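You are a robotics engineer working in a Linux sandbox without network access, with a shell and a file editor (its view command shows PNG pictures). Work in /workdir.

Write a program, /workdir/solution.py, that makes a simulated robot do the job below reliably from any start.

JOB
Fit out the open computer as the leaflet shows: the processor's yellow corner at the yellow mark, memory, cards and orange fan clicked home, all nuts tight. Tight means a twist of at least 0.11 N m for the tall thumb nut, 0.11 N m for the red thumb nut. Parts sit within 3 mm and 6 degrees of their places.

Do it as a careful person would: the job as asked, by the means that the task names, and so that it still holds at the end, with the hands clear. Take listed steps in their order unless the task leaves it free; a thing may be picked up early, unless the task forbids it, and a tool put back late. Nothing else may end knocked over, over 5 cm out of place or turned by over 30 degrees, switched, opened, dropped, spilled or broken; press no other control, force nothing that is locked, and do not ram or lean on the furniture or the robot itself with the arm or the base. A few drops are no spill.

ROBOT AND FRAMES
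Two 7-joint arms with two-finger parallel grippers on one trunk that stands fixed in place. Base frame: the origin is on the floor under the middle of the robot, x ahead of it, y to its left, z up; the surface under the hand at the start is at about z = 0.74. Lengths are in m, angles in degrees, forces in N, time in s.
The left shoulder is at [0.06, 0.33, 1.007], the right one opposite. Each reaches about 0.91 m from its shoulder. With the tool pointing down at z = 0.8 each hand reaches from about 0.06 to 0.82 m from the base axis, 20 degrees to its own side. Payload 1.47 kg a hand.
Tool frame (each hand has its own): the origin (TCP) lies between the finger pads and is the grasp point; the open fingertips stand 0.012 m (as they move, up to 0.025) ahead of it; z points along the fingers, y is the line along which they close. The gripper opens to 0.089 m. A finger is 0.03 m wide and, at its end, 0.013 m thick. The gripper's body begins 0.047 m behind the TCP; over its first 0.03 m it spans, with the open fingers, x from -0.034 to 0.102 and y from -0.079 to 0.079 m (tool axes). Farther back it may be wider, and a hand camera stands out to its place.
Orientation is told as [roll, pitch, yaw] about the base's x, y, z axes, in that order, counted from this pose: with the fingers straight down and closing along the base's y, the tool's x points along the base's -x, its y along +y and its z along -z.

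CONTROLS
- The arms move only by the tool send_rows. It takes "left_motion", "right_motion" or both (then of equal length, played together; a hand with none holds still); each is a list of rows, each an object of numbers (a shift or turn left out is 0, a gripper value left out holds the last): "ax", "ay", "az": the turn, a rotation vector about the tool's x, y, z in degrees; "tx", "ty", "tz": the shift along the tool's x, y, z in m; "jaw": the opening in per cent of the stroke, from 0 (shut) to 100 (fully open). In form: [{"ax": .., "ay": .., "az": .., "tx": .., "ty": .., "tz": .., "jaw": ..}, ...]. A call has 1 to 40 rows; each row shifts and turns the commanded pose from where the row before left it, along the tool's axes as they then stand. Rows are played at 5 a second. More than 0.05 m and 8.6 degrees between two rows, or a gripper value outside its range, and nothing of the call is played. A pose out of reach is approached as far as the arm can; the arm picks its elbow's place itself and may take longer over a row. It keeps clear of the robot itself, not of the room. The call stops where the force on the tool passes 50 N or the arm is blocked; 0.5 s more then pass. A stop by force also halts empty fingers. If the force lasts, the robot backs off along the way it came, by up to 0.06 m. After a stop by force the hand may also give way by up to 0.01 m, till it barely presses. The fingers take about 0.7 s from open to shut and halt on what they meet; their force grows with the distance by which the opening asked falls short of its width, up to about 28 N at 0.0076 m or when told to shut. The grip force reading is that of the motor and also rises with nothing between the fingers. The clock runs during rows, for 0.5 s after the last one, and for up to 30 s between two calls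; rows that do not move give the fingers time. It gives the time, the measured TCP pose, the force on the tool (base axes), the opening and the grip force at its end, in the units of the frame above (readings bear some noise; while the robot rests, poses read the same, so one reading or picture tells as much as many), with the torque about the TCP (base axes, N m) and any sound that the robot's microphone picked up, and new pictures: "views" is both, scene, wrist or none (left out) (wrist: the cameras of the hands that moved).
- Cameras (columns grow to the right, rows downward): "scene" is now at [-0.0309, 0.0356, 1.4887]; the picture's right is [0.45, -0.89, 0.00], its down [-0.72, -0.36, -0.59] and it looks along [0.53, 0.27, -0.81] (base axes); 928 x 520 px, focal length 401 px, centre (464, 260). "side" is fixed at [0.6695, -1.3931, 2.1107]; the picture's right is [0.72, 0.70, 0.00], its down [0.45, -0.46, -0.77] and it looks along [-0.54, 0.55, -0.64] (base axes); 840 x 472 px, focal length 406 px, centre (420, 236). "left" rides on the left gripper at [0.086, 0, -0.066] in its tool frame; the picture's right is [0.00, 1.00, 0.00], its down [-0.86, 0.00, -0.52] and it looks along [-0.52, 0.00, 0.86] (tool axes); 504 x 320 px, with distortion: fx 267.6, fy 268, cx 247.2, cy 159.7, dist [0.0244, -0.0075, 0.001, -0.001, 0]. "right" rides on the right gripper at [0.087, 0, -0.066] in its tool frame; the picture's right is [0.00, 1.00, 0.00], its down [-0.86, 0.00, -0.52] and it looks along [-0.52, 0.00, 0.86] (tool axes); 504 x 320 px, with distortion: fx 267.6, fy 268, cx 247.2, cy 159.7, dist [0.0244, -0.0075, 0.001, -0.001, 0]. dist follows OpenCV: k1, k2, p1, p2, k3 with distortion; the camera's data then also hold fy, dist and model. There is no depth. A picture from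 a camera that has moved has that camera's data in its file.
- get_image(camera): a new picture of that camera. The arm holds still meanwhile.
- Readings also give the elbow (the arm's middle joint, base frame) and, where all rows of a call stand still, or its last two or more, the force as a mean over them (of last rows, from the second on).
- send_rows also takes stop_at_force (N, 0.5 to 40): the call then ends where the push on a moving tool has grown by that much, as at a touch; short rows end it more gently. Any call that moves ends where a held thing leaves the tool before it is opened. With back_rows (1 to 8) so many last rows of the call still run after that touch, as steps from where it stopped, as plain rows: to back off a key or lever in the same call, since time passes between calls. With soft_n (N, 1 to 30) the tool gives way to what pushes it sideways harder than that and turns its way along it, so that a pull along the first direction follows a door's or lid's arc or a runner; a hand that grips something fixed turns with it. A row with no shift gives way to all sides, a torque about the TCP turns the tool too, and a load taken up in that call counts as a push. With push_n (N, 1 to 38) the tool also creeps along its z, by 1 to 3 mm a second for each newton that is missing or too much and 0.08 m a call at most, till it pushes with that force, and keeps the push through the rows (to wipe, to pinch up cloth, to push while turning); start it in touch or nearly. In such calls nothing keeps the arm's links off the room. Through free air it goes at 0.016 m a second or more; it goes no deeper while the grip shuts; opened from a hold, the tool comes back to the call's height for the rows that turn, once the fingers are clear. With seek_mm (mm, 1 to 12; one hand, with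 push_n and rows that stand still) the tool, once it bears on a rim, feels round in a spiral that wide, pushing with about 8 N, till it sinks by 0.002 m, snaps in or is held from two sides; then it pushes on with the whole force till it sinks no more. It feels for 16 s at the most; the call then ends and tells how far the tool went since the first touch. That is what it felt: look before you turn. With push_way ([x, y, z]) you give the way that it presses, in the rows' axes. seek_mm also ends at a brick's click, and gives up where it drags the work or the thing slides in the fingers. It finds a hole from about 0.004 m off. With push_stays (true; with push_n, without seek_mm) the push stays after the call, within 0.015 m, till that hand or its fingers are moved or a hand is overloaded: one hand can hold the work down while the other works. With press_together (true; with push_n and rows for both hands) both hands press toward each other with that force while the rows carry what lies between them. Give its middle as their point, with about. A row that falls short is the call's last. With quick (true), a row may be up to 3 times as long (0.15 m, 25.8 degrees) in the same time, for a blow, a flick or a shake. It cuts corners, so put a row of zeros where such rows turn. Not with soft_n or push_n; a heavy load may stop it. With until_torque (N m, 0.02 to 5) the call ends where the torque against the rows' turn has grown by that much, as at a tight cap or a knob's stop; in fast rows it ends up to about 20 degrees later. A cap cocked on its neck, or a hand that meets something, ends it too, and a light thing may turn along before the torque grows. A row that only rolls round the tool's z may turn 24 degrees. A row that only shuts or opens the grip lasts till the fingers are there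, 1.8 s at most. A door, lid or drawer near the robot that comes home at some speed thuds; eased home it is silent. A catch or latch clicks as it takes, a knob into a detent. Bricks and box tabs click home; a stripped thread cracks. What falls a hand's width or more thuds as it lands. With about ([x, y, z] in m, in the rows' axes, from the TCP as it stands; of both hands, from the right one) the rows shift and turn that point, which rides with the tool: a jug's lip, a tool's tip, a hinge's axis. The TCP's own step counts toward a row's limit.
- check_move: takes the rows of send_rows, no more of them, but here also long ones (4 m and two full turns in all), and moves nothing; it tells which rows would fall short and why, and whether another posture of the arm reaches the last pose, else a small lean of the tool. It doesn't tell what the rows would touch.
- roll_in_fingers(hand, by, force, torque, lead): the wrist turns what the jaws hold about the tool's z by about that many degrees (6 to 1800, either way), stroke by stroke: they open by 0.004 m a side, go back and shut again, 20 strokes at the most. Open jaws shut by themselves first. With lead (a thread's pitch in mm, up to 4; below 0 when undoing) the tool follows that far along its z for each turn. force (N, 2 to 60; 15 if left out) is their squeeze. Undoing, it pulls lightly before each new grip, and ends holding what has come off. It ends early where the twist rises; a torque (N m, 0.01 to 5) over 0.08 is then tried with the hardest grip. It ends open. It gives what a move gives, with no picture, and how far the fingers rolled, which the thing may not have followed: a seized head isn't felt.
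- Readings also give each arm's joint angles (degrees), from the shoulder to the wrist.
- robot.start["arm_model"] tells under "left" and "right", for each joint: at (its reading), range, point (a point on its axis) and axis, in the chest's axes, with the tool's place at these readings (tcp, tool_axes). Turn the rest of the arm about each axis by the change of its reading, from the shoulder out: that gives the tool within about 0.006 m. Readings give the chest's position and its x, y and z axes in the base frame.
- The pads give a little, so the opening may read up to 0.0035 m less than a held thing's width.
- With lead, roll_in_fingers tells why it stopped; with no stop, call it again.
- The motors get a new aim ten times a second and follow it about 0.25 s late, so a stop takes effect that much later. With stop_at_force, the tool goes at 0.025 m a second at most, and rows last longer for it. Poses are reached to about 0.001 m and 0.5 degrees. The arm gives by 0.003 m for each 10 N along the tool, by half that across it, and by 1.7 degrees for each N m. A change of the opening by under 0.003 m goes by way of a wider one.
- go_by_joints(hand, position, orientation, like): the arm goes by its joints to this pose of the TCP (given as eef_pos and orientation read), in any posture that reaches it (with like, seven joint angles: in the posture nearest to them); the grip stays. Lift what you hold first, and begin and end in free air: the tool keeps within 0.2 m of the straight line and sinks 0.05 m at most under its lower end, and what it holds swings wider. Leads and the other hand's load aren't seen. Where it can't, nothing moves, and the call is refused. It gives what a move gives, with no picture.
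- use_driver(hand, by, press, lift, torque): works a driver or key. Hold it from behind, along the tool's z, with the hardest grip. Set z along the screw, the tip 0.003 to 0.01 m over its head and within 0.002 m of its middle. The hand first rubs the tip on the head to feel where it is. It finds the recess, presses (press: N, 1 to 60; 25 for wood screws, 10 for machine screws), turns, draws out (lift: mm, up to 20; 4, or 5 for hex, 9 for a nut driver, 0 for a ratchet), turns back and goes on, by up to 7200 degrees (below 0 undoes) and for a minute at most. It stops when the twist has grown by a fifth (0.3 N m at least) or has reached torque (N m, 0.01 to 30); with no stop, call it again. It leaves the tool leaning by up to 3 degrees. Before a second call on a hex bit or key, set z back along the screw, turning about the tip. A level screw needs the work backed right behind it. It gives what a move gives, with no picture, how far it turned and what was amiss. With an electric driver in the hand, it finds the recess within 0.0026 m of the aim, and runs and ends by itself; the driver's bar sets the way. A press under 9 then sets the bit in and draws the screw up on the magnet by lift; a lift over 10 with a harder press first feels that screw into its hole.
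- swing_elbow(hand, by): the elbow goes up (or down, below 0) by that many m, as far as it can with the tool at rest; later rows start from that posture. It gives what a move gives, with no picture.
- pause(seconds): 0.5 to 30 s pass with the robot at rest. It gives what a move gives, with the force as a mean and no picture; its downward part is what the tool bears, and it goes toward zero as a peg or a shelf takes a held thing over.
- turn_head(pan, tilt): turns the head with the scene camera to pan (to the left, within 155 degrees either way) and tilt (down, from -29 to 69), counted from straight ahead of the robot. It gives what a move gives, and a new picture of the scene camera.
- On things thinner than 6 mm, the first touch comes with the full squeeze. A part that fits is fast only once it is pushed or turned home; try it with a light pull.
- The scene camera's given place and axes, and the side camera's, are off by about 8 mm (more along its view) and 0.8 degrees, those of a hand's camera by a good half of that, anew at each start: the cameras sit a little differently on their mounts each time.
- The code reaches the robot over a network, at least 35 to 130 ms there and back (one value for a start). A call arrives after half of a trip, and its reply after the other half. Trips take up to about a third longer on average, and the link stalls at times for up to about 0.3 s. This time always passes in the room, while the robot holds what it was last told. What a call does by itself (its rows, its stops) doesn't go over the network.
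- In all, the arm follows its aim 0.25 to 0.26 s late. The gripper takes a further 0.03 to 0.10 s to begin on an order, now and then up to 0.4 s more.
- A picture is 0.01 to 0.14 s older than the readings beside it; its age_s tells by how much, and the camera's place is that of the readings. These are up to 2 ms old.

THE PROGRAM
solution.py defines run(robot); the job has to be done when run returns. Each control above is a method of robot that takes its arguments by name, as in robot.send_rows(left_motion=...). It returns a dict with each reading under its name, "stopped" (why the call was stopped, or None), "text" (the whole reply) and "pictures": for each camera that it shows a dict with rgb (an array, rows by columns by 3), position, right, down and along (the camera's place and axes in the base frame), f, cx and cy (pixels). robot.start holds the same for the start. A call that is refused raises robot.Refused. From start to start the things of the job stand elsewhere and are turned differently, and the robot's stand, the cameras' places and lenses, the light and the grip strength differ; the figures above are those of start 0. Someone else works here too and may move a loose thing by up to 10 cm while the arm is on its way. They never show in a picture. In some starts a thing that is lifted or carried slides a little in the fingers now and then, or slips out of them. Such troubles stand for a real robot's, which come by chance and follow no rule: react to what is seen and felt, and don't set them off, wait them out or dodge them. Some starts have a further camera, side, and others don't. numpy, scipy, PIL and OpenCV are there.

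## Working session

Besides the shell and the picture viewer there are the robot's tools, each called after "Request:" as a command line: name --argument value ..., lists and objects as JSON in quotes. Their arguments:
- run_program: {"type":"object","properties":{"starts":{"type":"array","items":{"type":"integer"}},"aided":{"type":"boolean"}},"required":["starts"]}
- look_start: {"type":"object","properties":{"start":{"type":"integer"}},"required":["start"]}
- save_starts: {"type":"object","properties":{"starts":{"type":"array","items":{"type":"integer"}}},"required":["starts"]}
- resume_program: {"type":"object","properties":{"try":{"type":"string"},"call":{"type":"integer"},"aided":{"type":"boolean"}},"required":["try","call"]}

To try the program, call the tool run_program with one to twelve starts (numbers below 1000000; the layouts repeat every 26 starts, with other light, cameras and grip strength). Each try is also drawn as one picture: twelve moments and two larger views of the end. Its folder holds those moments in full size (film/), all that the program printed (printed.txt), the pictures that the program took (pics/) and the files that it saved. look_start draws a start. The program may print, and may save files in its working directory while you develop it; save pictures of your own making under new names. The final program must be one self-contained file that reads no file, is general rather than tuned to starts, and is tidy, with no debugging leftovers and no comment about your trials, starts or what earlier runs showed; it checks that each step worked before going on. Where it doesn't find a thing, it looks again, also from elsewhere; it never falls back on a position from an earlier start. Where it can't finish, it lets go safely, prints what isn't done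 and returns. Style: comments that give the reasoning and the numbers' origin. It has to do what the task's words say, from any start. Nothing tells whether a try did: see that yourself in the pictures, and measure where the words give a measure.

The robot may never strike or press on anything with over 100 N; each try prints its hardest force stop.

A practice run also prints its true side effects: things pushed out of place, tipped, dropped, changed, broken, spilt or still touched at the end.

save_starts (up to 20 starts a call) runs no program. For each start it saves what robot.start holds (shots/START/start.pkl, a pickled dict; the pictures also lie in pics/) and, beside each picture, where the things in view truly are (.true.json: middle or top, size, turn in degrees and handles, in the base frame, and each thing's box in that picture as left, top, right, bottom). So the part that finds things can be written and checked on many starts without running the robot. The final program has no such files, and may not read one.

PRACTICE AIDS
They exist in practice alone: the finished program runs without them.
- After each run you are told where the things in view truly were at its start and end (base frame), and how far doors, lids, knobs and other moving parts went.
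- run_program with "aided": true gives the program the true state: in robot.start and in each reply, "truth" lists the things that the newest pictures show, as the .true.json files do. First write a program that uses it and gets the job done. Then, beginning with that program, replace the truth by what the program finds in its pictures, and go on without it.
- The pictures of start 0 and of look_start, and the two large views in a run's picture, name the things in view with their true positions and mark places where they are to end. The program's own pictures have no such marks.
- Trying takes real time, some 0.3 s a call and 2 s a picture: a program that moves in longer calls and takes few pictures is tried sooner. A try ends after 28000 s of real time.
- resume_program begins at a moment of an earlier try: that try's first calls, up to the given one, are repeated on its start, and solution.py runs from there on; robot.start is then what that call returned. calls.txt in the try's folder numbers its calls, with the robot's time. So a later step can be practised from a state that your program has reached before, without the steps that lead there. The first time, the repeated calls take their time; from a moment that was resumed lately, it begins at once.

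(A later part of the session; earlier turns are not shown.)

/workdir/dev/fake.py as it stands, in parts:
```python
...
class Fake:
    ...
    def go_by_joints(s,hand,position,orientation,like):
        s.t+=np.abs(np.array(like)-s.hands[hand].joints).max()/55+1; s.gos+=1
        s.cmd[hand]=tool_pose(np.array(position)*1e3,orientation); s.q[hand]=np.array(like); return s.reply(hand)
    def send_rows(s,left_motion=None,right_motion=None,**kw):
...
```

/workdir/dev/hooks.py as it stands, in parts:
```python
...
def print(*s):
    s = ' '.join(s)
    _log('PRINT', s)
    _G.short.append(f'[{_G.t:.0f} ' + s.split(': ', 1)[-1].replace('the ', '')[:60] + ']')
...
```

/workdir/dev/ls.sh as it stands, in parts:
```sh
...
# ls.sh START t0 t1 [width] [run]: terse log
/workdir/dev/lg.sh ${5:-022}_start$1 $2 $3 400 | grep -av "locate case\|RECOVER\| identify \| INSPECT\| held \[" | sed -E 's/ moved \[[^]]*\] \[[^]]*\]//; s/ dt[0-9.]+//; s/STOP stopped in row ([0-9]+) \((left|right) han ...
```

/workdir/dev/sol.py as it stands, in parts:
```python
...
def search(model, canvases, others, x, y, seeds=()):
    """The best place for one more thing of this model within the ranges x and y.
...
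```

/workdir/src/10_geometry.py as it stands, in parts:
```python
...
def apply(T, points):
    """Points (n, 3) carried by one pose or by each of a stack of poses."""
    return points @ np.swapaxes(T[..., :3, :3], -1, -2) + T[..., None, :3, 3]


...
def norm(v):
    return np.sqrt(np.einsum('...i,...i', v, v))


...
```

```bash
cd /workdir; sed -n 1,200p src/20_models.py
```

```text
# -------------------------------------------------------------------- models
# All sizes were measured in the hand cameras' pictures.  A part's frame has its origin in
# the middle of the part and, when the part is home, the axes of the case.

# A paint looks different where it faces up and where it faces sideways, so it has two shades.
SHADES, SIDE = 30, 1
(ANY, CLOTH, GREEN, BLUE, RED, YELLOW, ORANGE, WOOD, BLACK, DARK, METAL, WHITE, TEAL, GOLD,
 PRINT) = range(0, SHADES, 2)


def box(paint, x, y, z, kind=BOX):
    """Each extent is (from, to), or one number for that much to either side of 0."""
    ends = np.array([sorted(e) if np.ndim(e) else (-e, e) for e in (x, y, z)], float)
    return Solids(pose(ends.mean(1))[None], np.diff(ends).T / 2, np.array([kind]), np.array([paint]))


def rod(paint, radius, x, y, z):
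    """The one coordinate that is given as (from, to) names the axis."""
    axis = [np.ndim(e) for e in (x, y, z)].index(1)
    solid = box(paint, radius, radius, np.ptp((x, y, z)[axis]) / 2, ROD)
    return solid.at(pose([np.mean(e) for e in (x, y, z)], (90 * Y, 90 * X, 0 * Z)[axis]))


def tray(paint, x, y, z, wall):
    """Four walls, given by their outer faces."""
    return Solids.join([box(paint, (x[0], x[0] + wall), y, z), box(paint, (x[1] - wall, x[1]), y, z),
                        box(paint, x, (y[0], y[0] + wall), z), box(paint, x, (y[1] - wall, y[1]), z)])


def edges_of(half, kind):
    """Points and directions along the edges of one solid, about 4 mm apart."""
    if kind == ROD:
        turn = np.linspace(0, 2 * np.pi, int(8 + half[0]), endpoint=False)
        c, s = np.cos(turn), np.sin(turn)
        return [np.column_stack([c * half[0], s * half[0], 0 * c + z, -s, c, 0 * c])
                for z in (-half[2], half[2])]
    ring = [(-1, -1), (1, -1), (1, 1), (-1, 1)] if kind == BOX else [(-1, -1), (1, -1), (-1, 1)]
    lines = [((*a, z), (*b, z)) for a, b in zip(ring, ring[1:] + ring[:1]) for z in (-1, 1)]
    out = []
    for a, b in half * np.array(lines + [((*a, -1), (*a, 1)) for a in ring]):
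        count = int(min(norm(b - a) / 4 + 0.3, 20))
        share = (np.arange(count)[:, None] + 1) / (count + 1)
        out.append(np.hstack([a + share * (b - a), np.tile(unit(b - a), (count, 1))]))
    return out


def skin_of(solids, count):
    """Points spread evenly over the outside: places, normals, paints and the area of each."""
    faces = 4 * solids.half.prod(1, keepdims=True) / solids.half
    pick = np.searchsorted(np.cumsum(faces) / faces.sum(), RANDOM.random(20 * count))
    which, axis = np.divmod(pick, 3)
    normal = np.eye(3)[axis] * RANDOM.choice((-1, 1), (len(pick), 1))
    p = np.where(normal != 0, normal, RANDOM.uniform(-1, 1, normal.shape))
    curved = (solids.kind[which] == ROD) & (axis < 2)
    p[curved, :2] = normal[curved, :2] = unit(p[curved, :2])
    R = solids.T[which, :3, :3]
    normal = np.einsum('nij,nj->ni', R, normal)
    p = np.einsum('nij,nj->ni', R, p * solids.half[which]) + solids.T[which, :3, 3]
    keep = np.flatnonzero(solids.contain(p - 0.02 * normal) & ~solids.contain(p + 0.02 * normal))
    area = 2 * faces.sum() * len(keep) / len(p)
    # Farthest-point thinning spreads them much more evenly than chance would.
    spots, chosen = np.hstack([p, 5 * normal])[keep], [0]
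    gap = norm(spots - spots[0])
    while len(chosen) < min(count, len(keep)):
        chosen.append(gap.argmax())
        gap = np.minimum(gap, norm(spots - spots[chosen[-1]]))
    keep = keep[chosen]
    return p[keep], normal[keep], solids.paint[which[keep]], area / len(keep)


def resting_sides(solids, edge_points):
    """The directions that may point up on a table: faces of the hull with the centre of mass over them."""
    hull = ConvexHull(np.vstack([edge_points, *solids[solids.kind != ROD].corners()])).equations
    centre = np.average(solids.T[:, :3, 3], 0, solids.half.prod(1))
    feet = centre - (hull[:, :3] @ centre + hull[:, 3])[:, None] * hull[:, :3]
    return -hull[(feet @ hull[:, :3].T + hull[:, 3]).max(1) < 1e-3, :3]


class Model:
    """The solids of a thing, with sample points on their edges and on their outside."""

    def __init__(self, name, solids, points=160, loose=True, yaw=180):
        self.name, self.solids, self.loose, self.yaw = name, Solids.join(solids), loose, yaw
        edges = [np.vstack(edges_of(h, k)) for h, k in zip(self.solids.half, self.solids.kind)]
        self.edge_point = np.vstack([apply(T, e[:, :3]) for T, e in zip(self.solids.T, edges)])
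        self.edge_way = np.vstack([e[:, 3:] @ T[:3, :3].T for T, e in zip(self.solids.T, edges)])
        self.skin, self.normal, self.paint, self.area = skin_of(self.solids, points)
        self.shades = np.union1d(self.paint, self.paint + SIDE)
        self.corners = self.solids.corners().reshape(-1, 3)
        self.radius = norm(self.corners).max()
        self.ups = resting_sides(self.solids, self.edge_point) if loose else Z[None]
        # Turned about its first solid, which is its most striking one, it looks much the same.
        pivot = pose(self.solids.T[0, :3, 3])
        turns = [0 * Z, 180 * Z, 180 * X, 180 * Y, 90 * Z, -90 * Z, 90 * X, -90 * X]
        self.lookalikes = pivot @ pose(turn=turns[:8 if loose else 1 + yaw // 180]) @ inverse(pivot)


def fitting(paint, x, y, top):
    """A glossy block on the board; its sides mirror the board's green."""
    return Solids.join([box(GREEN, x, y, (12, top - 2)), box(paint, x, y, (top - 2, top))])


SOCKET = (-81, 7.6)
CASE = Model('case', [
    box(METAL, (-165.5, 153), 135, (0, 7)),
    box(GREEN, (-162.5, 36.2), (-126, 76.2), (7, 11.7)),
    *(box(METAL, (-165.5, 153), (133.3 * s, 135.2 * s), (7, 25.2)) for s in (-1, 1)),
    box(METAL, (-165.5, -163.8), 135.2, (7, 93.6)),
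    box(BLACK, (153, 165), 134.5, (0, 93.6)),
    Solids.join([
        box(BLACK, 22.4, 22.4, (12, 14)), box(GOLD, 16.35, 16.35, (14, 14.2)),
        *(box(BLACK, (11, 22.2), (20, 22.2), (12, 19)).at(spin(Z, a)) for a in (0, 90, 180, 270)),
        *(box(BLACK, (20, 22.2), (11, 22.2), (12, 19)).at(spin(Z, a)) for a in (0, 90, 180, 270)),
        *(rod(paint, 2.3, x, 0, z) for x in (-50, 50) for paint, z in ((GREEN, (12, 31)), (METAL, (31, 33))))
    ]).at(pose((*SOCKET, 0))),
    box(YELLOW, (-115.5, -97.3), (-26.8, -8.7), (11.7, 12.2), WEDGE),
    *(rod(paint, 2.6, -111 + 12 * k, 55.8, z) for k in range(6) for paint, z in ((GREEN, (12, 20)), (METAL, (20, 21)))),
    *(fitting(BLUE, (x - 4.55, x + 4.55), (-62.6, 77.7), 18.5) for x in (-1.7, 22.3)),
    fitting(WHITE, (-126.7, -35.2), (-73.2, -64.2), 18.4),
    fitting(WHITE, (-126.7, -97.3), (-117.3, -108.3), 18.4),
    fitting(DARK, (-20.2, 14), (-115.5, -86.4), 17.8),
    fitting(METAL, (-163.8, -152.2), (-41.3, 60.5), 29.5),
    *(tray(BLACK, (40.7, 148), (y - 8.4, y + 8.4), (7, 32), 2.6) for y in (45.7, 69.7, 93.7)),
    *(box(BLACK, (43, 146), (y - 6, y + 6), (7, 7.1)) for y in (45.7, 69.7, 93.7)),
    *(tray(BLACK, (105.3, 137.4), (y - 33.7, y + 33.7), (7, 27.2), 2.8) for y in (-16.4, -92.9)),
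    *(rod(METAL, radius, 66.3, y, z) for y in (21.5, 117.9) for radius, z in ((4.4, (7, 77)), (2.5, (77, 93)))),
    tray(METAL, (-160, -1.7), (77.8, 126), (7, 24), 3)], points=700, loose=False)

PROCESSOR = Model('processor', [
    box(GREEN, 19, 19, (-2.25, -0.75)), box(WHITE, 16.5, 16.5, (-0.75, 2.25)),
    box(YELLOW, (-16.3, -3.8), (-16.3, -3.8), (2, 2.3), WEDGE)])
SINK = Model('heat sink', [
    box(METAL, 27, 27, (-11, 17.6)), box(METAL, 60, 9, (-12.5, -10.5)), box(ORANGE, 18, 18, (-17.5, -12.5)),
    *(rod(BLACK, 2.6, x, 0, (-12.55, -10.45)) for x in (-50, 50))])
TALL_NUT = Model('tall thumb nut', [
    rod(GOLD, 8.7, 0, 0, (12, 23)), rod(GOLD, 5.1, 0, 0, (-23.5, 12)), rod(BLACK, 2.5, 0, 0, (-23.55, -22))])
RED_NUT = Model('red thumb nut', [
    rod(RED, 10.5, 0, 0, (-0.6, 9.5)), rod(RED, 6.6, 0, 0, (-10, -0.6)), rod(BLACK, 2.5, 0, 0, (-10.05, -9))])
TOP_FAN = Model('orange fan', [box(BLACK, 29.7, 29.7, (-9.5, 9.2)), rod(ORANGE, 27, 0, 0, (0, 9.4))])
MEMORY = Model('memory stick', [
    box(BLUE, 3.1, 66.2, (-9, 16.5)), box(GREEN, 0.8, 66.2, (-16.5, -9)),
    box(WHITE, 3.15, 20.5, (-3, 9.8))])
GRAPHICS = Model('graphics card', [
    box(RED, (-72, 73), (4.8, 6.4), (-24.6, 27.7)), box(GOLD, (-33.9, 49.1), (4.8, 6.4), (-32, -24.6)),
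    box(METAL, (-73, -72), (-8.7, 8), (-24.6, 32)), box(RED, (-42, 52), (-8.3, 4.8), (-20, 24.6)),
    rod(BLACK, 18.5, 4.7, (-8.4, 0), 2)])
NETWORK = Model('network card', [
    box(GREEN, (-35.5, 36.5), (4.8, 6.4), (-24.6, 28)), box(GOLD, (2, 23.2), (4.8, 6.4), (-32, -24.6)),
    box(METAL, (-36.5, -35.5), (-8.7, 8), (-24.6, 32)), box(DARK, (-1.9, 24), (-1.6, 4.8), (-2.4, 23.3)),
    box(METAL, (-35.5, -17.7), (-7.8, 4.8), (-12.3, 1.2))])
CASE_FAN = Model('case fan', [box(BLACK, 12.2, 29.5, 29.6), rod(METAL, 11.5, (-12.4, 12.4), 0, 0)])
DISK = Model('disk drive', [
    box(METAL, 50, 4.7, 35), box(WHITE, 36, 4.75, (-20, 13)), box(TEAL, 36, 4.75, (13, 25))])
BAR = Model('clamp bar', [box(YELLOW, 9, 60, 5), *(rod(BLACK, 2.8, 0, y, (-5.05, 5.05)) for y in (-48.2, 48.2))])
SUPPLY = Model('power supply', [box(DARK, 74.8, 20, 41), box(WHITE, 35.5, 20.05, (-12.7, 27))])

RACK = Model('rack', [
    box(WOOD, 143.5, 80.5, (0, 10.5)),
    *(box(WOOD, (x - 4.5, x + 4.5), 70, (10, 18.5)) for x in (-126.5, -84.5)),
    *(box(WOOD, (x - 8, x + 8), (46 * s, 63 * s), (10, 30)) for x in (-126.5, -84.5) for s in (-1, 1)),
    box(WOOD, (-46, -37), (-15.5, 18.5), (10, 18.5)), box(WOOD, (-57, -38), (45.5, 56.5), (10, 19)),
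    box(WOOD, (-4, 5), 48, (10, 18.5)), box(WOOD, (-14, -6), 41, (10, 23)),
    *(box(WOOD, (x - 8.5, x + 8.5), 54, (10, 25.7)) for x in (42.3, 84.3, 126.3))], points=300, loose=False)
PEG_BOARD = Model('peg board', [box(WOOD, 110, 24.8, (0, 9.7)), box(WOOD, (75, 95.5), 10, (9.7, 18))], loose=False)
LEAFLET = Model('leaflet', [
    box(WHITE, (0, 4), 209, (4, 340)).at(spin(Y, 30)), box(PRINT, (-0.1, 1), 200, (13, 330)).at(spin(Y, 30)),
    box(WHITE, (0, 180), 209, (0, 4))], points=400, loose=False, yaw=15)
# Where parts normally stand in the rack; a search begins there as well as everywhere else.
RACK_SLOTS = {MEMORY: pose([(-126.8, 0, 28), (-84.8, 0, 28)]), NETWORK: pose([(-48.8, 13, 44)], -90 * Z),
              GRAPHICS: pose([(-6.2, 7.5, 44)], -90 * Z), DISK: pose([(x, 0, 47) for x in (42.5, 84.5, 126.5)], 90 * Z)}


def fingertip(width):
    """How far the fingertips stand ahead of the TCP; they swing on 55 mm links."""
    return np.sqrt(55 ** 2 - (width / 2 - 9.035) ** 2) - 30.039


def fingers(width):
    y, tip = width / 2, fingertip(width)
    one = Solids.join([box(ANY, 16, (y, y + 6), (tip - 41, tip)), box(ANY, 9, (y, y + 12.5), (tip - 41, tip - 5)),
                       box(ANY, 15, (y, y + 17), (tip - 52, tip - 38)),
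                       box(ANY, 15, (y, y + 30), (tip - 70, tip - 52))])
    return Solids.join([one, one.at(spin(Z, 180))])


def palm(width):
    """The gripper's body and the wrist's end; the knuckles swing out as the fingers open."""
    return Solids.join([box(ANY, 8, np.interp(width, (0, 20, 60, 89), (60, 68, 81, 85)), (-90, -44)),
                        box(ANY, (-27, 36), 51, (-155, -47)), box(ANY, (-57, -27), 17, (-120, -84)),
                        rod(ANY, 42, 0, 0, (-270, -155))])


CAMERA = Solids.join([box(ANY, (73, 111), 21, (-100, -67)), box(ANY, (36, 90), 17, (-128, -95))])
```

```bash
cd /workdir; cat dev/brief.sh dev/lg.sh; for s in 355 356; do echo == $s; grep -a "PRINT\|=====" runs/022_start$s/log.txt | cut -c1-120 | awk '{$2="";$3="";print}' | cut -c1-100 | tail -n +1 | grep -a PRINT | head -30; done
```

```text
#!/bin/bash
# brief.sh RUN t0 t1 [width]: only decisions, mishaps, stops that matter
/workdir/dev/lg.sh $1 $2 $3 400 | grep -v 'grip \[\|locate case \[\|RECOVER\| identify \| INSPECT' | grep -v '^[0-9]* \. \(se\|ro\).*dt[0-9.]* *$' | sed -E 's/ moved \[[^]]*\] \[[^]]*\]//; s/STOP stopped in row ([0-9]+) \((left|right) hand\)/row\1/; s/the (left|right) tool went since the first touch/went/' | uniq -f1 | cut -c1-${4:-160}
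#!/bin/bash
# lg.sh RUN from to [width]: compact log between robot times
awk -v a=$2 -v b=$3 '$1>=a && $1<=b' /workdir/runs/$1/log.txt | grep -v ' view [0-9]\| \. go' | sed -E 's/^ *([0-9]+)\.[0-9] c *[0-9]+ #[0-9]+ +/\1 /; s/stop_at_force=/saf/; s/ +/ /g; s/\[ /[/g; s/ \]/]/g; s/the force on the tool changed by as much as was asked.*/touch/; s/stopped: //; s/(left|right) joints allow[^]]*\]( \| )?//' | cut -c1-${4:-170}
== 355
182.8   #77 PRINT processor: the fingers did not shut on the processor as they should
1186.0   #414 PRINT graphics card: there is no free way for the arm
1199.3   #426 PRINT graphics card: there is no free way for the arm
1211.9   #438 PRINT graphics card: there is no free way for the arm
1291.7   #465 PRINT graphics card: the graphics card did not go in
1319.2   #474 PRINT graphics card: the graphics card did not go in
1324.2   #475 PRINT FAIL the graphics card could not be put in
1586.0   #605 PRINT disk drive: there is no free way for the arm
1592.2   #616 PRINT disk drive: there is no free way for the arm
1596.9   #628 PRINT disk drive: there is no free way for the arm
1601.6   #640 PRINT disk drive: there is no free way for the arm
1629.7   #652 PRINT disk drive: there is no free way for the arm
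1629.7   #652 PRINT FAIL the disk drive could not be put in
1647.0   #655 PRINT clamp bar: the disk drive met something on its way down
1666.2   #659 PRINT clamp bar: the disk drive met something on its way down
1684.6   #663 PRINT clamp bar: the disk drive met something on its way down
1703.6   #667 PRINT clamp bar: the disk drive met something on its way down
1722.1   #671 PRINT clamp bar: the disk drive met something on its way down
1728.1   #672 PRINT FAIL the clamp bar could not be put in
== 356
220.8   #81 PRINT processor: the processor slipped out of the fingers
674.6   #236 PRINT tall thumb nut: there is no free way for the arm
690.0   #248 PRINT tall thumb nut: there is no free way for the arm
705.6   #260 PRINT tall thumb nut: there is no free way for the arm
721.2   #272 PRINT tall thumb nut: there is no free way for the arm
736.5   #284 PRINT tall thumb nut: there is no free way for the arm
736.5   #284 PRINT FAIL the tall thumb nut could not be put in
1000.5   #396 PRINT graphics card: the graphics card met something above its place
1009.1   #400 PRINT graphics card: the graphics card met something above its place
1017.6   #404 PRINT graphics card: the graphics card met something above its place
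1027.0   #408 PRINT graphics card: the graphics card met something above its place
1070.2   #424 PRINT graphics card: the graphics card met something above its place
1073.9   #425 PRINT FAIL the graphics card could not be put in
1088.5   #428 PRINT case fan: the graphics card met something on its way down
1104.2   #433 PRINT case fan: the graphics card met something on its way down
1121.2   #437 PRINT case fan: the graphics card met something on its way down
1139.0   #442 PRINT case fan: the graphics card met something on its way down
1156.9   #447 PRINT case fan: the graphics card met something on its way down
1162.4   #448 PRINT FAIL the case fan could not be put in
1179.2   #452 PRINT case fan: the graphics card met something on its way down
1197.4   #457 PRINT case fan: the graphics card met something on its way down
1215.6   #462 PRINT case fan: the graphics card met something on its way down
1233.9   #467 PRINT case fan: the graphics card met something on its way down
1252.1   #472 PRINT case fan: the graphics card met something on its way down
1257.5   #473 PRINT FAIL the case fan could not be put in
1257.5   #473 PRINT disk drive: there is no place to put the graphics card
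1257.5   #473 PRINT disk drive: there is no place to put the graphics card
1257.5   #473 PRINT disk drive: there is no place to put the graphics card
1257.5   #473 PRINT disk drive: there is no place to put the graphics card
1257.5   #473 PRINT disk drive: there is no place to put the graphics card
```

```bash
cd /workdir; awk '$1>=1165 && $1<=1200' runs/022_start355/log.txt | grep -av ' view ' | sed -E 's/ +/ /g' | cut -c1-210 | head -24; echo; awk '$1>=1570 && $1<=1593' runs/022_start355/log.txt | grep -av ' view ' | sed -E 's/ +/ /g' | cut -c1-230 | head -18
```

```text
1166.2 c 344 #401 . se l 1 [0. 0. 0.] [0.0] -> [643.6 736.2 766.9] [ 0.2 0.2 151.1] F [0.5 1. 0.8] w60.0 dt1.5 
1171.8 c 344 #402 . se l 13 [ -2. 4.8 -124.7] stop_at_force=16 -> [638.3 731.3 890.2] [ 0.2 0.2 151.1] F [-0.2 0.7 -1.5] w60.0 dt5.6 
1171.8 c 345 #403 locate graphics card held [137] met 53 53 94 94 94 90 86 94 94 of 72 moved [ 0.5 0.2 -1.8] [-0.1 0.5 0.3] err [ 1.2 -0.5 1.6] yaw 151/151 tilt 90/90
1171.8 c 354 #404 REFUSED go_by_joints it found no way there; nothing moved [695. 319.1 984. ] [ 20. -18. -130.] [-8. 32. 0. 74. 28. 75. 37.]
1183.3 c 354 #405 . go l -> [624.3 721.8 956.4] [ -0.1 0.2 151.1] F [-0.1 -0.1 0. ] w60.0 dt11.5 
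1183.3 c 354 #406 REFUSED go_by_joints it found no way there; nothing moved [695. 319.1 984. ] [ 20. -18. -130.] [-8. 32. 0. 74. 28. 75. 37.]
1183.3 c 354 #407 REFUSED go_by_joints it found no way there; nothing moved [556.5 21.3 949.8] [-43.2 -16. -21. ] [ 40. 18. -25. 107. 62. 63. 136.]
1183.3 c 354 #408 REFUSED go_by_joints it found no way there; nothing moved [698.3 308.1 944.4] [ 15.6 -16.6 -129.4] [ 3. 35. -12. 74. 31. 75. 36.]
1184.7 c 354 #409 . go l -> [623.5 721.6 954.3] [ 0.2 0.1 151.1] F [ 0.3 0.3 -1.9] w60.0 dt1.4 
1184.7 c 354 #410 REFUSED go_by_joints it found no way there; nothing moved [698.3 308.1 944.4] [ 15.6 -16.6 -129.4] [ 3. 35. -12. 74. 31. 75. 36.]
1184.7 c 354 #411 REFUSED go_by_joints it found no way there; nothing moved [556.5 21.3 949.8] [-43.2 -16. -21. ] [ -4. 18. 25. 109. 48. 53. 142.]
1184.7 c 354 #412 REFUSED go_by_joints it found no way there; nothing moved [710.2 342.1 958.2] [ 22.7 -19.7 -127.1] [-19. 35. 13. 75. 24. 70. 39.]
1186.0 c 354 #413 . go l -> [623.5 721.6 953.9] [ 0.2 0.1 151.1] F [ 0.3 -0.2 -0.6] w60.0 dt1.3 
1186.0 c 354 #414 REFUSED go_by_joints it found no way there; nothing moved [710.2 342.1 958.2] [ 22.7 -19.7 -127.1] [-19. 35. 13. 75. 24. 70. 39.]
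1186.0 c 354 #414 PRINT graphics card: there is no free way for the arm
1186.0 c 354 #414 RECOVER
1186.0 c 364 #415 REFUSED go_by_joints it found no way there; nothing moved [556.5 21.3 949.8] [-43.2 -16. -21. ] [ 18. 17. 0. 108. 55. 58. 139.]
1186.0 c 364 #416 REFUSED go_by_joints it found no way there; nothing moved [704.7 324.2 952.7] [ 19.3 -18. -128.4] [-8. 35. 0. 75. 28. 72. 37.]
1196.7 c 364 #417 . go l -> [624.8 720.8 951.3] [ 0.2 0.1 151.1] F [-0.4 -0.1 -0.8] w60.0 dt10.7 
1196.7 c 364 #418 REFUSED go_by_joints it found no way there; nothing moved [704.7 324.2 952.7] [ 19.3 -18. -128.4] [-8. 35. 0. 75. 28. 72. 37.]
1196.7 c 364 #419 REFUSED go_by_joints it found no way there; nothing moved [556.5 21.3 949.8] [-43.2 -16. -21. ] [ 40. 18. -25. 107. 62. 63. 136.]
1196.7 c 364 #420 REFUSED go_by_joints it found no way there; nothing moved [697.4 308.7 942.7] [ 15.5 -16.7 -129.2] [ 3. 35. -12. 75. 31. 75. 36.]
1198.0 c 364 #421 . go l -> [624.7 720.9 951. ] [ 0.2 0.1 151.1] F [ 0.1 0. -0.7] w60.0 dt1.3 
1198.0 c 364 #422 REFUSED go_by_joints it found no way there; nothing moved [697.4 308.7 942.7] [ 15.5 -16.7 -129.2] [ 3. 35. -12. 75. 31. 75. 36.]

1571.1 c 427 #590 . se l 2 [ 1.5 0.6 19.2] stop_at_force=4 -> [752.7 551.7 875.8] [ 0.1 -29.8 90.5] F [-0.4 0.4 0.8] w26.0 dt1.8 
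1571.1 c 427 #591 locate disk drive [183, 184] met 74 81 of 143 moved [ 0.3 -0.1 -0. ] [ 0.1 -0.1 -0. ] err [ 0.5 -1.6 0.8] yaw 90/-89 tilt 0/0
1575.7 c 427 #592 . se l 18 [ 0.1 -0.2 45. ] stop_at_force=4 -> [752.9 576.5 836.9] [ 0.1 -29.8 90.5] F [-0.3 0.2 1.3] w26.0 dt4.6 
1576.8 c 427 #593 . se l 1 [0. 0. 0.] [0.0] -> [752. 575.1 837.5] [ 0. -29.8 90.5] F [-0.5 -0.9 0.4] w9.6 dt1.1 
1581.8 c 427 #594 . se l 12 [-55.6 1.8 -96.7] stop_at_force=16 -> [750.1 573.8 948.9] [ 0.1 -29.8 90.5] F [-0.4 0. -1.7] w9.6 dt5.0 
1581.8 c 427 #595 locate disk drive held [185] met 66 of 42 moved [-0. 0. 0.] [0. 0. 0.] err [-1. -1.9 1.1] yaw 91/-90 tilt 0/0
1581.8 c 427 #595 I30
1581.8 c 427 #596 REFUSED go_by_joints it found no way there; nothing moved [709.3 366.7 984.9] [ 1.1 0.9 175.2] [-4. 38. 1. 61. 1. 81. -9.]
1583.4 c 427 #597 . go l -> [ 727.2 576.2 1009.4] [ -0.5 -30.1 93.4] F [-0.6 0.2 -2.2] w9.6 dt1.6 
1583.4 c 427 #598 REFUSED go_by_joints it found no way there; nothing moved [709.3 366.7 984.9] [ 1.1 0.9 175.2] [-4. 38. 1. 61. 1. 81. -9.]
1583.4 c 427 #599 REFUSED go_by_joints it found no way there; nothing moved [ 686.8 351. 1004.4] [ 0.4 -2.1 174. ] [ 5. 35. -12. 61. 7. 86. -11.]
1584.7 c 428 #600 . go l -> [ 698.4 574.7 1069. ] [ -0.9 -30. 96.5] F [-0.5 0. -1.9] w9.6 dt1.3 
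1584.7 c 428 #601 REFUSED go_by_joints it found no way there; nothing moved [ 686.8 351. 1004.4] [ 0.4 -2.1 174. ] [ 5. 35. -12. 61. 7. 86. -11.]
1584.7 c 428 #602 REFUSED go_by_joints it found no way there; nothing moved [661.9 192.1 948.7] [ 0. -30. -91.1] [-16. 30. 25. 87. 20. 64. 86.]
1584.7 c 428 #603 REFUSED go_by_joints it found no way there; nothing moved [712.9 385.9 974.7] [ 2.5 2. 177.8] [-13. 38. 13. 63. -5. 78. -5.]
1586.0 c 428 #604 . go l -> [ 698.5 574.6 1068.6] [ -0.8 -30. 96.7] F [-0.1 0.2 -1.8] w9.6 dt1.3 
1586.0 c 428 #605 REFUSED go_by_joints it found no way there; nothing moved [712.9 385.9 974.7] [ 2.5 2. 177.8] [-13. 38. 13. 63. -5. 78. -5.]
1586.0 c 428 #605 PRINT disk drive: there is no free way for the arm
```

```bash
cd /workdir; awk '$1>=640 && $1<=676' runs/022_start356/log.txt | grep -av ' view ' | sed -E 's/ +/ /g' | cut -c1-230 | head -26; cat dev/fake.py | head -80
```

```text
 640.2 c 435 #217 . se l 1 [0. 0. 0.] [33.4] -> [727.9 143.6 937.8] [ 0.1 -14.9 0.3] F [0.8 0.1 0.4] w32.7 dt3.0 
 642.4 c 435 #218 . go l -> [750.6 104.2 893.1] [ 0. -30. 38.] F [0.4 0.6 0.7] w32.7 dt2.2 
 642.4 c 435 #219 locate tall thumb nut [83] met 87 85 87 87 of 136 moved [-0.1 -0. -0. ] [ 0. -0. -0.1] err [-1.1 -1.4 0.5] yaw -17/77 tilt 0/0
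 646.0 c 435 #220 . se l 7 [ 0.1 0.1 60. ] stop_at_force=4 -> [775.5 123.3 841.6] [ 0. -29.9 38. ] F [0.8 0.8 0.5] w32.7 dt3.6 
 646.0 c 436 #221 locate tall thumb nut [83, 84] met 85 89 89 89 of 179 moved [-0.2 0. -0. ] [ 0. -0. 0.] err [-1.3 -1.3 0.5] yaw -17/77 tilt 0/0
 651.0 c 436 #222 . se l 18 [ 0.1 0.1 44.9] stop_at_force=4 -> [792. 138.1 803.7] [ 0. -29.9 38. ] F [ 0.3 0. -1. ] w32.7 dt5.0 
 652.0 c 436 #223 . se l 1 [0. 0. 0.] [0.0] -> [791.9 138.1 803.6] [ 0. -29.9 38. ] F [ 0. -0.3 1. ] w18.0 dt1.0 
 657.8 c 436 #224 . se l 13 [ -62.7 -0. -108.6] stop_at_force=16 -> [791.3 138.1 927.7] [ 0.1 -29.9 38. ] F [0.7 0.4 0.1] w18.0 dt5.8 
 657.8 c 437 #225 locate tall thumb nut held [85] met 39 39 66 53 10 24 64 67 66 of 27 moved [-1.8 0. -0.2] [-0. 2.5 0. ] err [-1.1 0. 0.7] yaw -17/77 tilt 3/1
 657.8 c 447 #225 V33
 657.8 c 447 #226 REFUSED go_by_joints it found no way there; nothing moved [639.7 77.1 969.5] [ 3.6 8.4 146.2] [ 21. 26. 1. 84. 5. 63. -14.]
 671.2 c 448 #227 . go l -> [778.4 152.1 991.9] [ 0. -31.2 41. ] F [-0.5 0.4 -0.1] w18.0 dt13.4 
 671.2 c 448 #228 REFUSED go_by_joints it found no way there; nothing moved [639.7 77.1 969.5] [ 3.6 8.4 146.2] [ 21. 26. 1. 84. 5. 63. -14.]
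 671.2 c 448 #229 REFUSED go_by_joints it found no way there; nothing moved [523.6 42.4 926.3] [ -0.1 -32.5 -95. ] [ 45. 13. -25. 115. 47. 54. 77.]
 671.2 c 448 #230 REFUSED go_by_joints it found no way there; nothing moved [641.2 67.4 938. ] [ 0. 6.3 144.7] [ 33. 30. -12. 83. 8. 61. -16.]
 673.3 c 448 #231 . go l -> [778.4 152. 992.1] [ -0.1 -31. 41. ] F [0.7 0.1 0.1] w18.0 dt2.1 
 673.3 c 448 #232 REFUSED go_by_joints it found no way there; nothing moved [641.2 67.4 938. ] [ 0. 6.3 144.7] [ 33. 30. -12. 83. 8. 61. -16.]
 673.3 c 448 #233 REFUSED go_by_joints it found no way there; nothing moved [523.6 42.4 926.3] [ -0.1 -32.5 -95. ] [ -2. 12. 25. 116. 36. 48. 84.]
 673.3 c 448 #234 REFUSED go_by_joints it found no way there; nothing moved [658. 83.6 944.1] [ 6.9 10.1 148.8] [ 10. 30. 13. 84. 3. 58. -12.]
 674.6 c 448 #235 . go l -> [778. 152.6 992.4] [ -0.1 -31. 41. ] F [ 0.2 -0.4 -0.2] w18.0 dt1.3 
 674.6 c 448 #236 REFUSED go_by_joints it found no way there; nothing moved [658. 83.6 944.1] [ 6.9 10.1 148.8] [ 10. 30. 13. 84. 3. 58. -12.]
 674.6 c 448 #236 PRINT tall thumb nut: there is no free way for the arm
 674.6 c 448 #236 RECOVER
 674.6 c 459 #236 V33
 674.6 c 459 #237 REFUSED go_by_joints it found no way there; nothing moved [523.6 42.4 926.3] [ -0.1 -32.5 -95. ] [ 22. 11. 0. 115. 41. 51. 81.]
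 674.6 c 459 #238 REFUSED go_by_joints it found no way there; nothing moved [649.7 74.7 941. ] [ 3.5 8.3 146.5] [ 21. 29. 1. 84. 5. 60. -14.]
"""kinematic dry run of the worker on saved worlds (no vision)"""
import sys; sys.path.insert(0,'/workdir/dev')
from off import *
import traceback
START=pickle.load(open('/workdir/shots/0/start.pkl','rb')); START['arm_model']=pickle.load(open('/workdir/dev/arm0.pkl','rb'))
class Fake:
    class Refused(Exception): pass
    start=START
    def __init__(s): s.t=0; s.grip=0; s.cmd={}; s.q={}; s.w={}; s.gos=0; s.floor=None
    def reply(s,h,text=''):
        T=s.cmd[h]
        return {h+'_eef_pos':T[:3,3]/1000,h+'_orientation':Rotation.from_matrix((T@DOWN)[:3,:3]).as_euler('xyz',degrees=True),h+'_width':s.w.get(h,89)/1000,h+'_joint angles':s.q[h],'stopped':None,'text':text}
    def go_by_joints(s,hand,position,orientation,like):
        s.t+=np.abs(np.array(like)-s.hands[hand].joints).max()/55+1; s.gos+=1
        s.cmd[hand]=tool_pose(np.array(position)*1e3,orientation); s.q[hand]=np.array(like); return s.reply(hand)
    def send_rows(s,left_motion=None,right_motion=None,**kw):
        h='left' if left_motion else 'right'; H=s.hands[h]; T=s.cmd.get(h,H.tool); s.q.setdefault(h,H.joints); rows=left_motion or right_motion
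        assert len(rows)<=40
        stop=None
        for r in rows:
            t=np.array([r.get(k,0) for k in('tx','ty','tz')])*1e3; a=np.array([r.get(k,0) for k in('ax','ay','az')])
            assert norm(t)<50 and norm(a)<8.6,(t,a)
            T=T@pose(t,a); s.t+=max(0.2,norm(t)/25*('stop_at_force' in kw))
            if 'stop_at_force' in kw and s.floor is not None and (low:=fingers(H.width).at(T).corners()[...,2].min()-s.floor)<0: T=shifted(T,-low*Z); stop='touch'; break
            if 'jaw' in r: s.w[h]=r['jaw']*.89 or s.grip; s.t+=0.5
        s.t+=0.7; s.cmd[h]=T; q,st=H.arm.postures(T[None]); k=np.abs(q[0]-s.q[h])[:,:6].sum(1).argmin()
        if H.arm.excess(T)[0]>4 or (np.abs(q[0,k]-s.q[h]).max()>100 and 'push_n' not in kw): print('   !! rows',h,s.q[h].round(),q[0,k].round(),H.arm.excess(T)[0].round())
        s.q[h]=q[0,k]; return s.reply(h,'snap' if kw.get('push_n',0)>10 else '')|{'stopped':stop}
    def roll_in_fingers(s,hand,**kw): s.t+=56; return s.reply(hand,'rose to the torque')
def world(st):
    d=pickle.load(open(f'/workdir/tmp/w{st}.pkl','rb')); c=d['table']
    return Thing(Model('table',[box(CLOTH,*np.array([c.min(0),c.max(0)]).T)],1,loose=False),np.eye(4)),[(MODELS[w[0]],w[1]) for w in d['W']]
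def dry(st,only=None,verbose=False):
    r=Fake(); w=Worker(r); b=w.bench; r.hands={h.name:h for h in b.hands}; e=w.eyes; out=[]
    def survey():
        table,W=world(st); b.set_table(table)
        for m,T in W:
            t=next((t for t in b.things if t.model is m and t.T is None),None)
            if t and T is not None: t.T=T; freedom(t); t.T=upright(t); t.sure=True
    def look(h): r.t+=1.5
    def inspect(t):
        if t.T is None: raise Mishap('missing')
        e.look_round([t.T[:3,3]],230); t.sure=True
    def seated(t,v,home): t.T=min(b.case.T@home@KINDS[t.model].turns,key=lambda T:stray(t,T)); return 1
    def nut(t,v,home): t.T=b.case.T@home; t.seat=home
    e.inspect_seated=lambda t,home:setattr(t,'sure',True); e.locate_seated=seated; e.locate_nut=nut
    w.start_nut=lambda *a:None; e.survey=survey; e.look=look; e.locate=lambda *a:None; e.inspect=inspect
    def wrap(name,f):
        g=getattr(w,name)
        def h(*a):
            out.append(f(*a))
            if verbose: print(out[-1],round(time.process_time()-t0,1))
            return g(*a)
        setattr(w,name,h)
    tilt=lambda T:f'{angle(T[:3,2],-Z):.0f}'.replace('0','',1) if angle(T[:3,2],-Z)<0.5 else f'{angle(T[:3,2],-Z):.0f}'
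    def tk(h,t,g): r.grip=g['width']; r.floor=max(TABLE,lowest(t.model,t.T)) if g['thin'] and not t.hand else None; return ('>' if t.hand else ' '+t.model.name.split()[0][:4]+':')+h.name[0].upper()+tilt(b.place(t)@g['T'])
    wrap('take',tk); wrap('put_down',lambda h,p:(setattr(r,'floor',None) or 'v')+tilt(p@inverse(h.load.T))); wrap('insert',lambda h,p:(setattr(r,'floor',None) or 'i')+tilt(b.case.T@p@inverse(h.load.T)))
    sol.MISHAPS=3; sol.print=lambda s:out.append('['+s.split(': ')[-1][:40]+']') if 'in place' not in s and s.split(': ')[-1][:40] not in ''.join(out) else None
    t0=time.process_time()
    fp=w.fit_part
    def fit_part(m,home):
        n=len(out)
        try: return fp(m,home)
        except Mishap as e:
            out[n+7:]=[f' FAIL({m.name}) ']
            for h in b.hands:
                if h.load: h.let_go()
            t=next(t for t in b.things if t.model is m and t.seat is None); t.seat=home; b.carry_seated(); return t
    w.fit_part=fit_part
    try:
        survey()
        for k in only or range(len(STEPS)): w.do(k)
    except Mishap as m: out.append(f'FAIL {m}')
    except Exception: out.append(' EXC '+' | '.join(traceback.format_exc().strip().split('\n')[-4:]))
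    print(st,f'cpu {time.process_time()-t0:.0f} t {r.t:.0f} go {r.gos}',''.join(out)[:700],flush=True)
    return w
if __name__=='__main__':
    for st in sys.argv[1:]: dry(int(st))
```

```bash
cd /workdir; for d in runs/022_start*; do echo -n "$d: "; grep -ac REFUSED $d/log.txt; done; for d in runs/022_start* runs/021_start* runs/020_start*; do awk -v d=${d#runs/} '/ \. (go|se|ro) /{if($0~/ \. go/||1){last=$0}; r=0} /REFUSED/{if(!r && last!=prev){print d, substr(last,1,7), substr(last,index(last,"->")), "=>", substr($0,index($0,"joints")+7)}; r=1; prev=last}' $d/log.txt; done | sed -E 's/ +/ /g; s/F \[[^]]*\]//; s/; nothing moved//; s/\.[0-9]?([] ])/\1/g; s/dt[0-9]+//' | awk '{k=$1 int($2/60); if(!(k in s)){s[k]=1; print}}' | cut -c1-200 | head -50
```

```text
runs/022_start340: 0
runs/022_start341: 0
runs/022_start346: 0
runs/022_start352: 1
runs/022_start355: 72
runs/022_start356: 44
runs/022_start357: 0
runs/022_start358: 0
runs/022_start359: 6
runs/022_start360: 0
runs/022_start361: 0
runs/022_start362: 0
022_start352 1270 -> [ 351 550 1120] [ 0 0 89]  w68  => it found no way there [357 399 923] [ -0 -40 90] [ 82 48 -25 71 59 36 119]
022_start355 1171 -> [638 731 890] [ 0 0 151]  w60  => it found no way there [695 319 984 ] [ 20 -18 -130] [-8 32 0 74 28 75 37]
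022_start355 1209 -> [625 721 950] [ 0 0 151]  w60  => it found no way there [704 324 951] [ 19 -18 -128] [-8 34 0 75 28 72 37]
022_start355 1581 -> [750 573 948] [ 0 -29 90]  w9  => it found no way there [709 366 984] [ 1 0 175] [-4 38 1 61 1 81 -9]
022_start355 1627 -> [ 665 568 1116] [ -1 -29 100]  w9  => it found no way there [ 691 366 1003] [ 1 0 176] [-4 34 -0 65 1 82 -8]
022_start356 657 -> [791 138 927] [ 0 -29 38 ]  w18  => it found no way there [639 77 969] [ 3 8 146] [ 21 26 1 84 5 63 -14]
022_start356 671 -> [778 152 991] [ 0 -31 41 ]  w18  => it found no way there [639 77 969] [ 3 8 146] [ 21 26 1 84 5 63 -14]
022_start356 721 -> [778 152 992] [ -0 -31 41 ]  w18  => it found no way there [658 83 943] [ 6 10 148] [ 10 30 13 84 3 58 -12]
022_start359 1454 -> [203 3 894] [-33 -11 96]  w74  => it found no way there [134 -6 931] [ 8 62 -169] [112 -4 0 142 -55 83 146]
020_start325 56 -> [604 568 927] [ 0 -15 -150]  w88  => it found no way there [723 595 928] [ 0 -15 -60] [-27 66 0 23 15 90 93]
020_start325 61 -> [723 594 929] [ 0 -15 -59]  w88  => it found no way there [723 595 928] [ 0 -15 -60] [-27 66 0 23 15 90 93]awk: fatal: cannot open file `runs/021_start*/log.txt' for reading: No such file or directory
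```

```bash
cd /workdir; cat > solution.py <<'E'
import numpy as np
def run(robot):
    def go(p,o,like,hand='left'):
        try:
            r=robot.go_by_joints(hand=hand,position=[x/1000 for x in p],orientation=list(o),**({'like':list(like)} if like else {}))
            print('ok',p,np.round(r[hand+'_joint angles']).tolist(),round(r['time_s'],1)); return True
        except robot.Refused as e: print('REF',p,str(e)[:200]); return False
    print(robot.start['arm_model']['left']['range'])
    go((300,-350,1150),(0,0,90),None,'right')
    A=((778,152,992),(0,-31,41),(20,41,2,53,-31,75,-109))
    go((600,250,1000),(0,0,41),(10,25,0,85,0,65,-110))
    go(*A)
    go((639.7,77.1,969.5),(3.6,8.4,146.2),(21,26,1,84,5,63,-14))
    go(*A)
    go((523.6,42.4,926.3),(-0.1,-32.5,-95),(22,11,0,115,41,51,81))
    B=((698,574,1069),(-0.9,-30,96.5),(-20,40,0,45,-18,98,-104))
    go((600,500,1050),(0,0,96),(-15,25,0,85,0,65,-100))
    go(*B)
    go((686.8,351,1004.4),(0.4,-2.1,174),(5,35,-12,61,7,86,-11))
E
```

```text
(no output)
```

Request:
run_program --starts '[356]' --aided true

```text
start 356: the program ran to its end; ended at 30 s after 9 calls; force stops 0; side effects: none; picture: runs/023_start356/film.png
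truly, at the start (base frame, m): open computer case middle [0.445, 0.284, 0.787], turned 90.0 degrees; processor middle [0.724, -0.05, 0.742], turned -35.0 degrees; heat sink middle [0.486, 0.051, 0.757], turned 17.0 degrees; disk drive middle [0.555, 0.559, 0.787], turned -94.0 degrees; disk drive middle [0.597, 0.556, 0.787], turned -94.0 degrees; disk drive middle [0.639, 0.553, 0.787], turned -94.0 degrees; clamp bar middle [0.553, 0.728, 0.745], turned -151.0 degrees; case fan middle [0.336, 0.084, 0.77], turned 89.0 degrees; case fan middle [0.333, 0.016, 0.77], turned -163.0 degrees; power supply middle [0.421, -0.095, 0.781], turned -79.0 degrees; tall thumb nut middle [0.616, 0.166, 0.763], turned -115.0 degrees; tall thumb nut middle [0.796, 0.141, 0.763], turned 77.0 degrees; orange fan middle [0.586, -0.046, 0.749], turned -81.0 degrees; memory stick middle [0.388, 0.569, 0.768], turned -4.0 degrees; memory stick middle [0.43, 0.567, 0.768], turned -4.0 degrees; graphics card middle [0.528, 0.661, 0.753], turned 176.0 degrees
truly, at the end (base frame, m): open computer case middle [0.445, 0.284, 0.787], turned 90.0 degrees; processor middle [0.724, -0.05, 0.742], turned -35.0 degrees; heat sink middle [0.486, 0.051, 0.757], turned 17.0 degrees; disk drive middle [0.555, 0.559, 0.787], turned -94.0 degrees; disk drive middle [0.597, 0.556, 0.787], turned -94.0 degrees; disk drive middle [0.639, 0.553, 0.787], turned -94.0 degrees; clamp bar middle [0.553, 0.728, 0.745], turned -151.0 degrees; case fan middle [0.336, 0.084, 0.77], turned 89.0 degrees; case fan middle [0.333, 0.016, 0.77], turned -163.0 degrees; power supply middle [0.421, -0.095, 0.781], turned -79.0 degrees; tall thumb nut middle [0.616, 0.166, 0.763], turned -115.0 degrees; tall thumb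 nut middle [0.796, 0.141, 0.763], turned 77.0 degrees; orange fan middle [0.586, -0.046, 0.749], turned -81.0 degrees; memory stick middle [0.388, 0.569, 0.768], turned -4.0 degrees; memory stick middle [0.43, 0.567, 0.768], turned -4.0 degrees; graphics card middle [0.528, 0.661, 0.753], turned 176.0 degrees
[[-175.0, 175.0], [-116.0, 118.0], [-175.0, 175.0], [-3.0, 181.0], [-175.0, 175.0], [-95.0, 178.0], [-175.0, 175.0]]
ok (300, -350, 1150) [-82.0, -62.0, 30.0, 119.0, 30.0, 116.0, 38.0] 4.1
ok (600, 250, 1000) [-6.0, 14.0, 17.0, 94.0, -4.0, 72.0, -128.0] 10.1
ok (778, 152, 992) [20.0, 48.0, 4.0, 50.0, -32.0, 70.0, -109.0] 11.7
ok (639.7, 77.1, 969.5) [21.0, 26.0, 1.0, 84.0, 5.0, 63.0, -14.0] 14.4
ok (778, 152, 992) [20.0, 48.0, 4.0, 51.0, -32.0, 69.0, -108.0] 17.1
ok (523.6, 42.4, 926.3) [24.0, 12.0, -2.0, 115.0, 42.0, 52.0, 80.0] 21.6
ok (600, 500, 1050) [-18.0, 18.0, 0.0, 81.0, -0.0, 81.0, -101.0] 26.0
ok (698, 574, 1069) [-8.0, 47.0, -7.0, 38.0, -24.0, 91.0, -98.0] 27.7
ok (686.8, 351, 1004.4) [4.0, 35.0, -10.0, 62.0, 6.0, 86.0, -11.0] 30.2
```

```bash
cd /workdir; cat > tmp/gos.py <<'E'
import re,glob,numpy as np
from scipy.spatial.transform import Rotation as R
rows=[]
for f in sorted(glob.glob('runs/022_start*/log.txt')):
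    closed={'l':0,'r':0}; last={}
    for l in open(f,errors='ignore'):
        m=re.search(r' \. (go|se|ro) ([lr]) (.*)-> \[([^\]]*)\] \[([^\]]*)\].* w([\d.]+)',l)
        if m:
            k,h,a,p,o,w=m.groups(); p=np.array(p.split(),float); o=np.array(o.split(),float)
            if k=='go' and closed[h] and h in last:
                r0,r1=(R.from_euler('xyz',x,degrees=True) for x in (last[h][1],o))
                z0,z1=r0.apply([0,0,1]),r1.apply([0,0,1])
                up=np.degrees(np.arccos(np.clip(r0.inv().apply([0,0,1])@r1.inv().apply([0,0,1]),-1,1)))
                rows.append((f[14:17],l[:6],h,np.linalg.norm(p-last[h][0]),np.degrees((r0.inv()*r1).magnitude()),up,last[h][0],last[h][1],p,o))
            j=re.search(r'\] \[([\d., ]+)\]',a)
            if j: closed[h]=float(j.group(1).split(',')[-1])==0 and float(w)>1
            last[h]=(p,o)
print(len(rows))
np.set_printoptions(precision=0,suppress=True)
for r in sorted(rows,key=lambda r:-r[5])[:10]: print(*r[:3],*np.round(r[3:6]),*r[6:])
print()
for r in [r for r in rows if r[6][0]>700 and r[3]>100][:14]: print(*r[:3],*np.round(r[3:6]),*r[6:])
E
python3 tmp/gos.py
```

```text
424
352 1274.0 r 196.0 127.0 85.0 [ 438.   -1. 1005.] [ 46.  13. -31.] [472. 191. 993.] [ -44.   20. -167.]
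360 2168.9 l 101.0 107.0 85.0 [433. 142. 938.] [-58.  -4. -25.] [454.  44. 931.] [  29.  -42. -141.]
357 1190.7 l 303.0 100.0 79.0 [550. 288. 936.] [  22.  -21. -165.] [ 436.   16. 1004.] [ 53.  53. 139.]
352 1277.5 r 249.0 113.0 72.0 [472. 191. 993.] [ -44.   20. -167.] [356. 400. 924.] [ -0. -40.  90.]
355 1087.0 r 406.0 95.0 69.0 [540.  -0. 946.] [ -45.   -8. -180.] [456. 397. 927.] [ -0.  48. -91.]
357 1221.4 r 387.0 112.0 65.0 [446.  -5. 942.] [-54. -23. 176.] [304. 354. 925.] [ -0.  15. -91.]
360 2201.6 r 15.0 72.0 62.0 [434.   3. 943.] [ -52.   -6. -174.] [440.  -3. 930.] [ -51.   56. -136.]
355 1055.6 l 331.0 116.0 62.0 [598. 358. 951.] [  23.   -7. -155.] [531.  34. 939.] [-40. -23. -34.]
357 1188.0 l 413.0 123.0 59.0 [523. 699. 959.] [ -9.  30. -55.] [550. 288. 936.] [  22.  -21. -165.]
360 2140.5 l 221.0 102.0 58.0 [635.  67. 889.] [   0.   -8. -121.] [433. 142. 938.] [-58.  -4. -25.]

340  309.3 l 106.0 63.0 1.0 [745. 131. 925.] [ -0.  15. 157.] [667.  60. 926.] [   0.   14. -140.]
340  542.6 l 121.0 28.0 6.0 [856.  -5. 907.] [ -0. -45. -14.] [745. -21. 952.] [  4. -40.  10.]
340  544.1 l 120.0 32.0 6.0 [745. -21. 952.] [  4. -40.  10.] [656.  48. 910.] [  0. -45.  45.]
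340 1396.5 l 417.0 175.0 1.0 [702. 594. 944.] [-0. -1. 95.] [616. 186. 945.] [  0.   0. -90.]
340 1451.2 l 232.0 112.0 49.0 [ 728.  602. 1008.] [  2.  45. -80.] [695. 381. 947.] [  2.  -4. 176.]
341 2912.8 l 152.0 100.0 1.0 [711.  84. 900.] [-0.  0. 25.] [601. 189. 897.] [  0.   1. -74.]
346  216.9 r 393.0 50.0 1.0 [ 737. -124.  889.] [  0.  -0. -80.] [ 344. -109.  894.] [  0.   1. -30.]
352  197.9 r 129.0 86.0 15.0 [749. -76. 891.] [  0. -15. -11.] [627. -34. 888.] [ -0.  -1. -96.]
352  556.3 l 387.0 20.0 3.0 [728. 123. 919.] [  0.  -0. -72.] [482. 422. 922.] [  0.  -3. -52.]
355  435.1 l 198.0 40.0 3.0 [747. 212. 921.] [   0.   -0. -106.] [578. 315. 923.] [  0.  -3. -66.]
355 1544.1 l 400.0 178.0 0.0 [705. 577. 943.] [ 0.  0. 90.] [614. 188. 945.] [  0.   0. -92.]
356  215.2 l 153.0 56.0 1.0 [728. -55. 892.] [ -0.  15. 146.] [598.  27. 897.] [-0. 16. 90.]
357  418.9 l 188.0 89.0 1.0 [712.  78. 921.] [  0.  -0. 111.] [ 591.  181. 1023.] [  -0.    0. -160.]
357  620.0 l 265.0 29.0 3.0 [761.  79. 926.] [ -0. -30.  42.] [514. -19. 925.] [  0. -33.  70.]
```

```bash
cd /workdir; cat > solution.py <<'E'
import numpy as np
def run(robot):
    def go(p,o,like,hand='left'):
        try:
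            r=robot.go_by_joints(hand=hand,position=[x/1000 for x in p],orientation=list(o),**({'like':list(like)} if like else {}))
            print('ok',p,o,np.round(r[hand+'_joint angles']).astype(int).tolist(),round(r['time_s'],1)); return True
        except robot.Refused as e: print('REF',p,o,str(e)[:20]); return False
    go((300,-350,1150),(0,0,90),None,'right')
    go((600,250,1000),(0,0,41),(10,25,0,85,0,65,-110))
    robot.send_rows(left_motion=[{'jaw':37}])
    go((750.6,104.2,893.1),(0,-30,38),(20,50,2,53,-31,75,-109))
    robot.send_rows(left_motion=[{'tz':.0105}]*10,stop_at_force=4)
    r=robot.send_rows(left_motion=[{'jaw':0}]); print(r['left_width'])
    robot.send_rows(left_motion=[{'tx':-.00627,'tz':-.01086}]*10)
    A=((778,152,992),(0,-31,41),(20,41,2,53,-31,75,-109))
    go(*A)
    for g in [((639.7,77.1,969.5),(3.6,8.4,146.2),(21,26,1,84,5,63,-14)),
              ((639.7,77.1,969.5),(3.6,8.4,146.2),None),
              ((639.7,77.1,969.5),(0,0,41),(21,26,1,84,5,63,-109)),
              ((639.7,77.1,969.5),(0,-31,41),(21,26,1,84,-30,63,-109)),
              ((778,152,992),(0,31,-139),(20,41,2,53,-31,75,71)),
              ((700,120,980),(0,-10,90),(20,35,1,70,-15,70,-60)),
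              ((523.6,42.4,926.3),(-0.1,-32.5,-95),(22,11,0,115,41,51,81)),
              ((523.6,42.4,926.3),(-0.1,-32.5,-95),None)]:
        if go(*g): go(*A)
E
```

```text
(no output)
```

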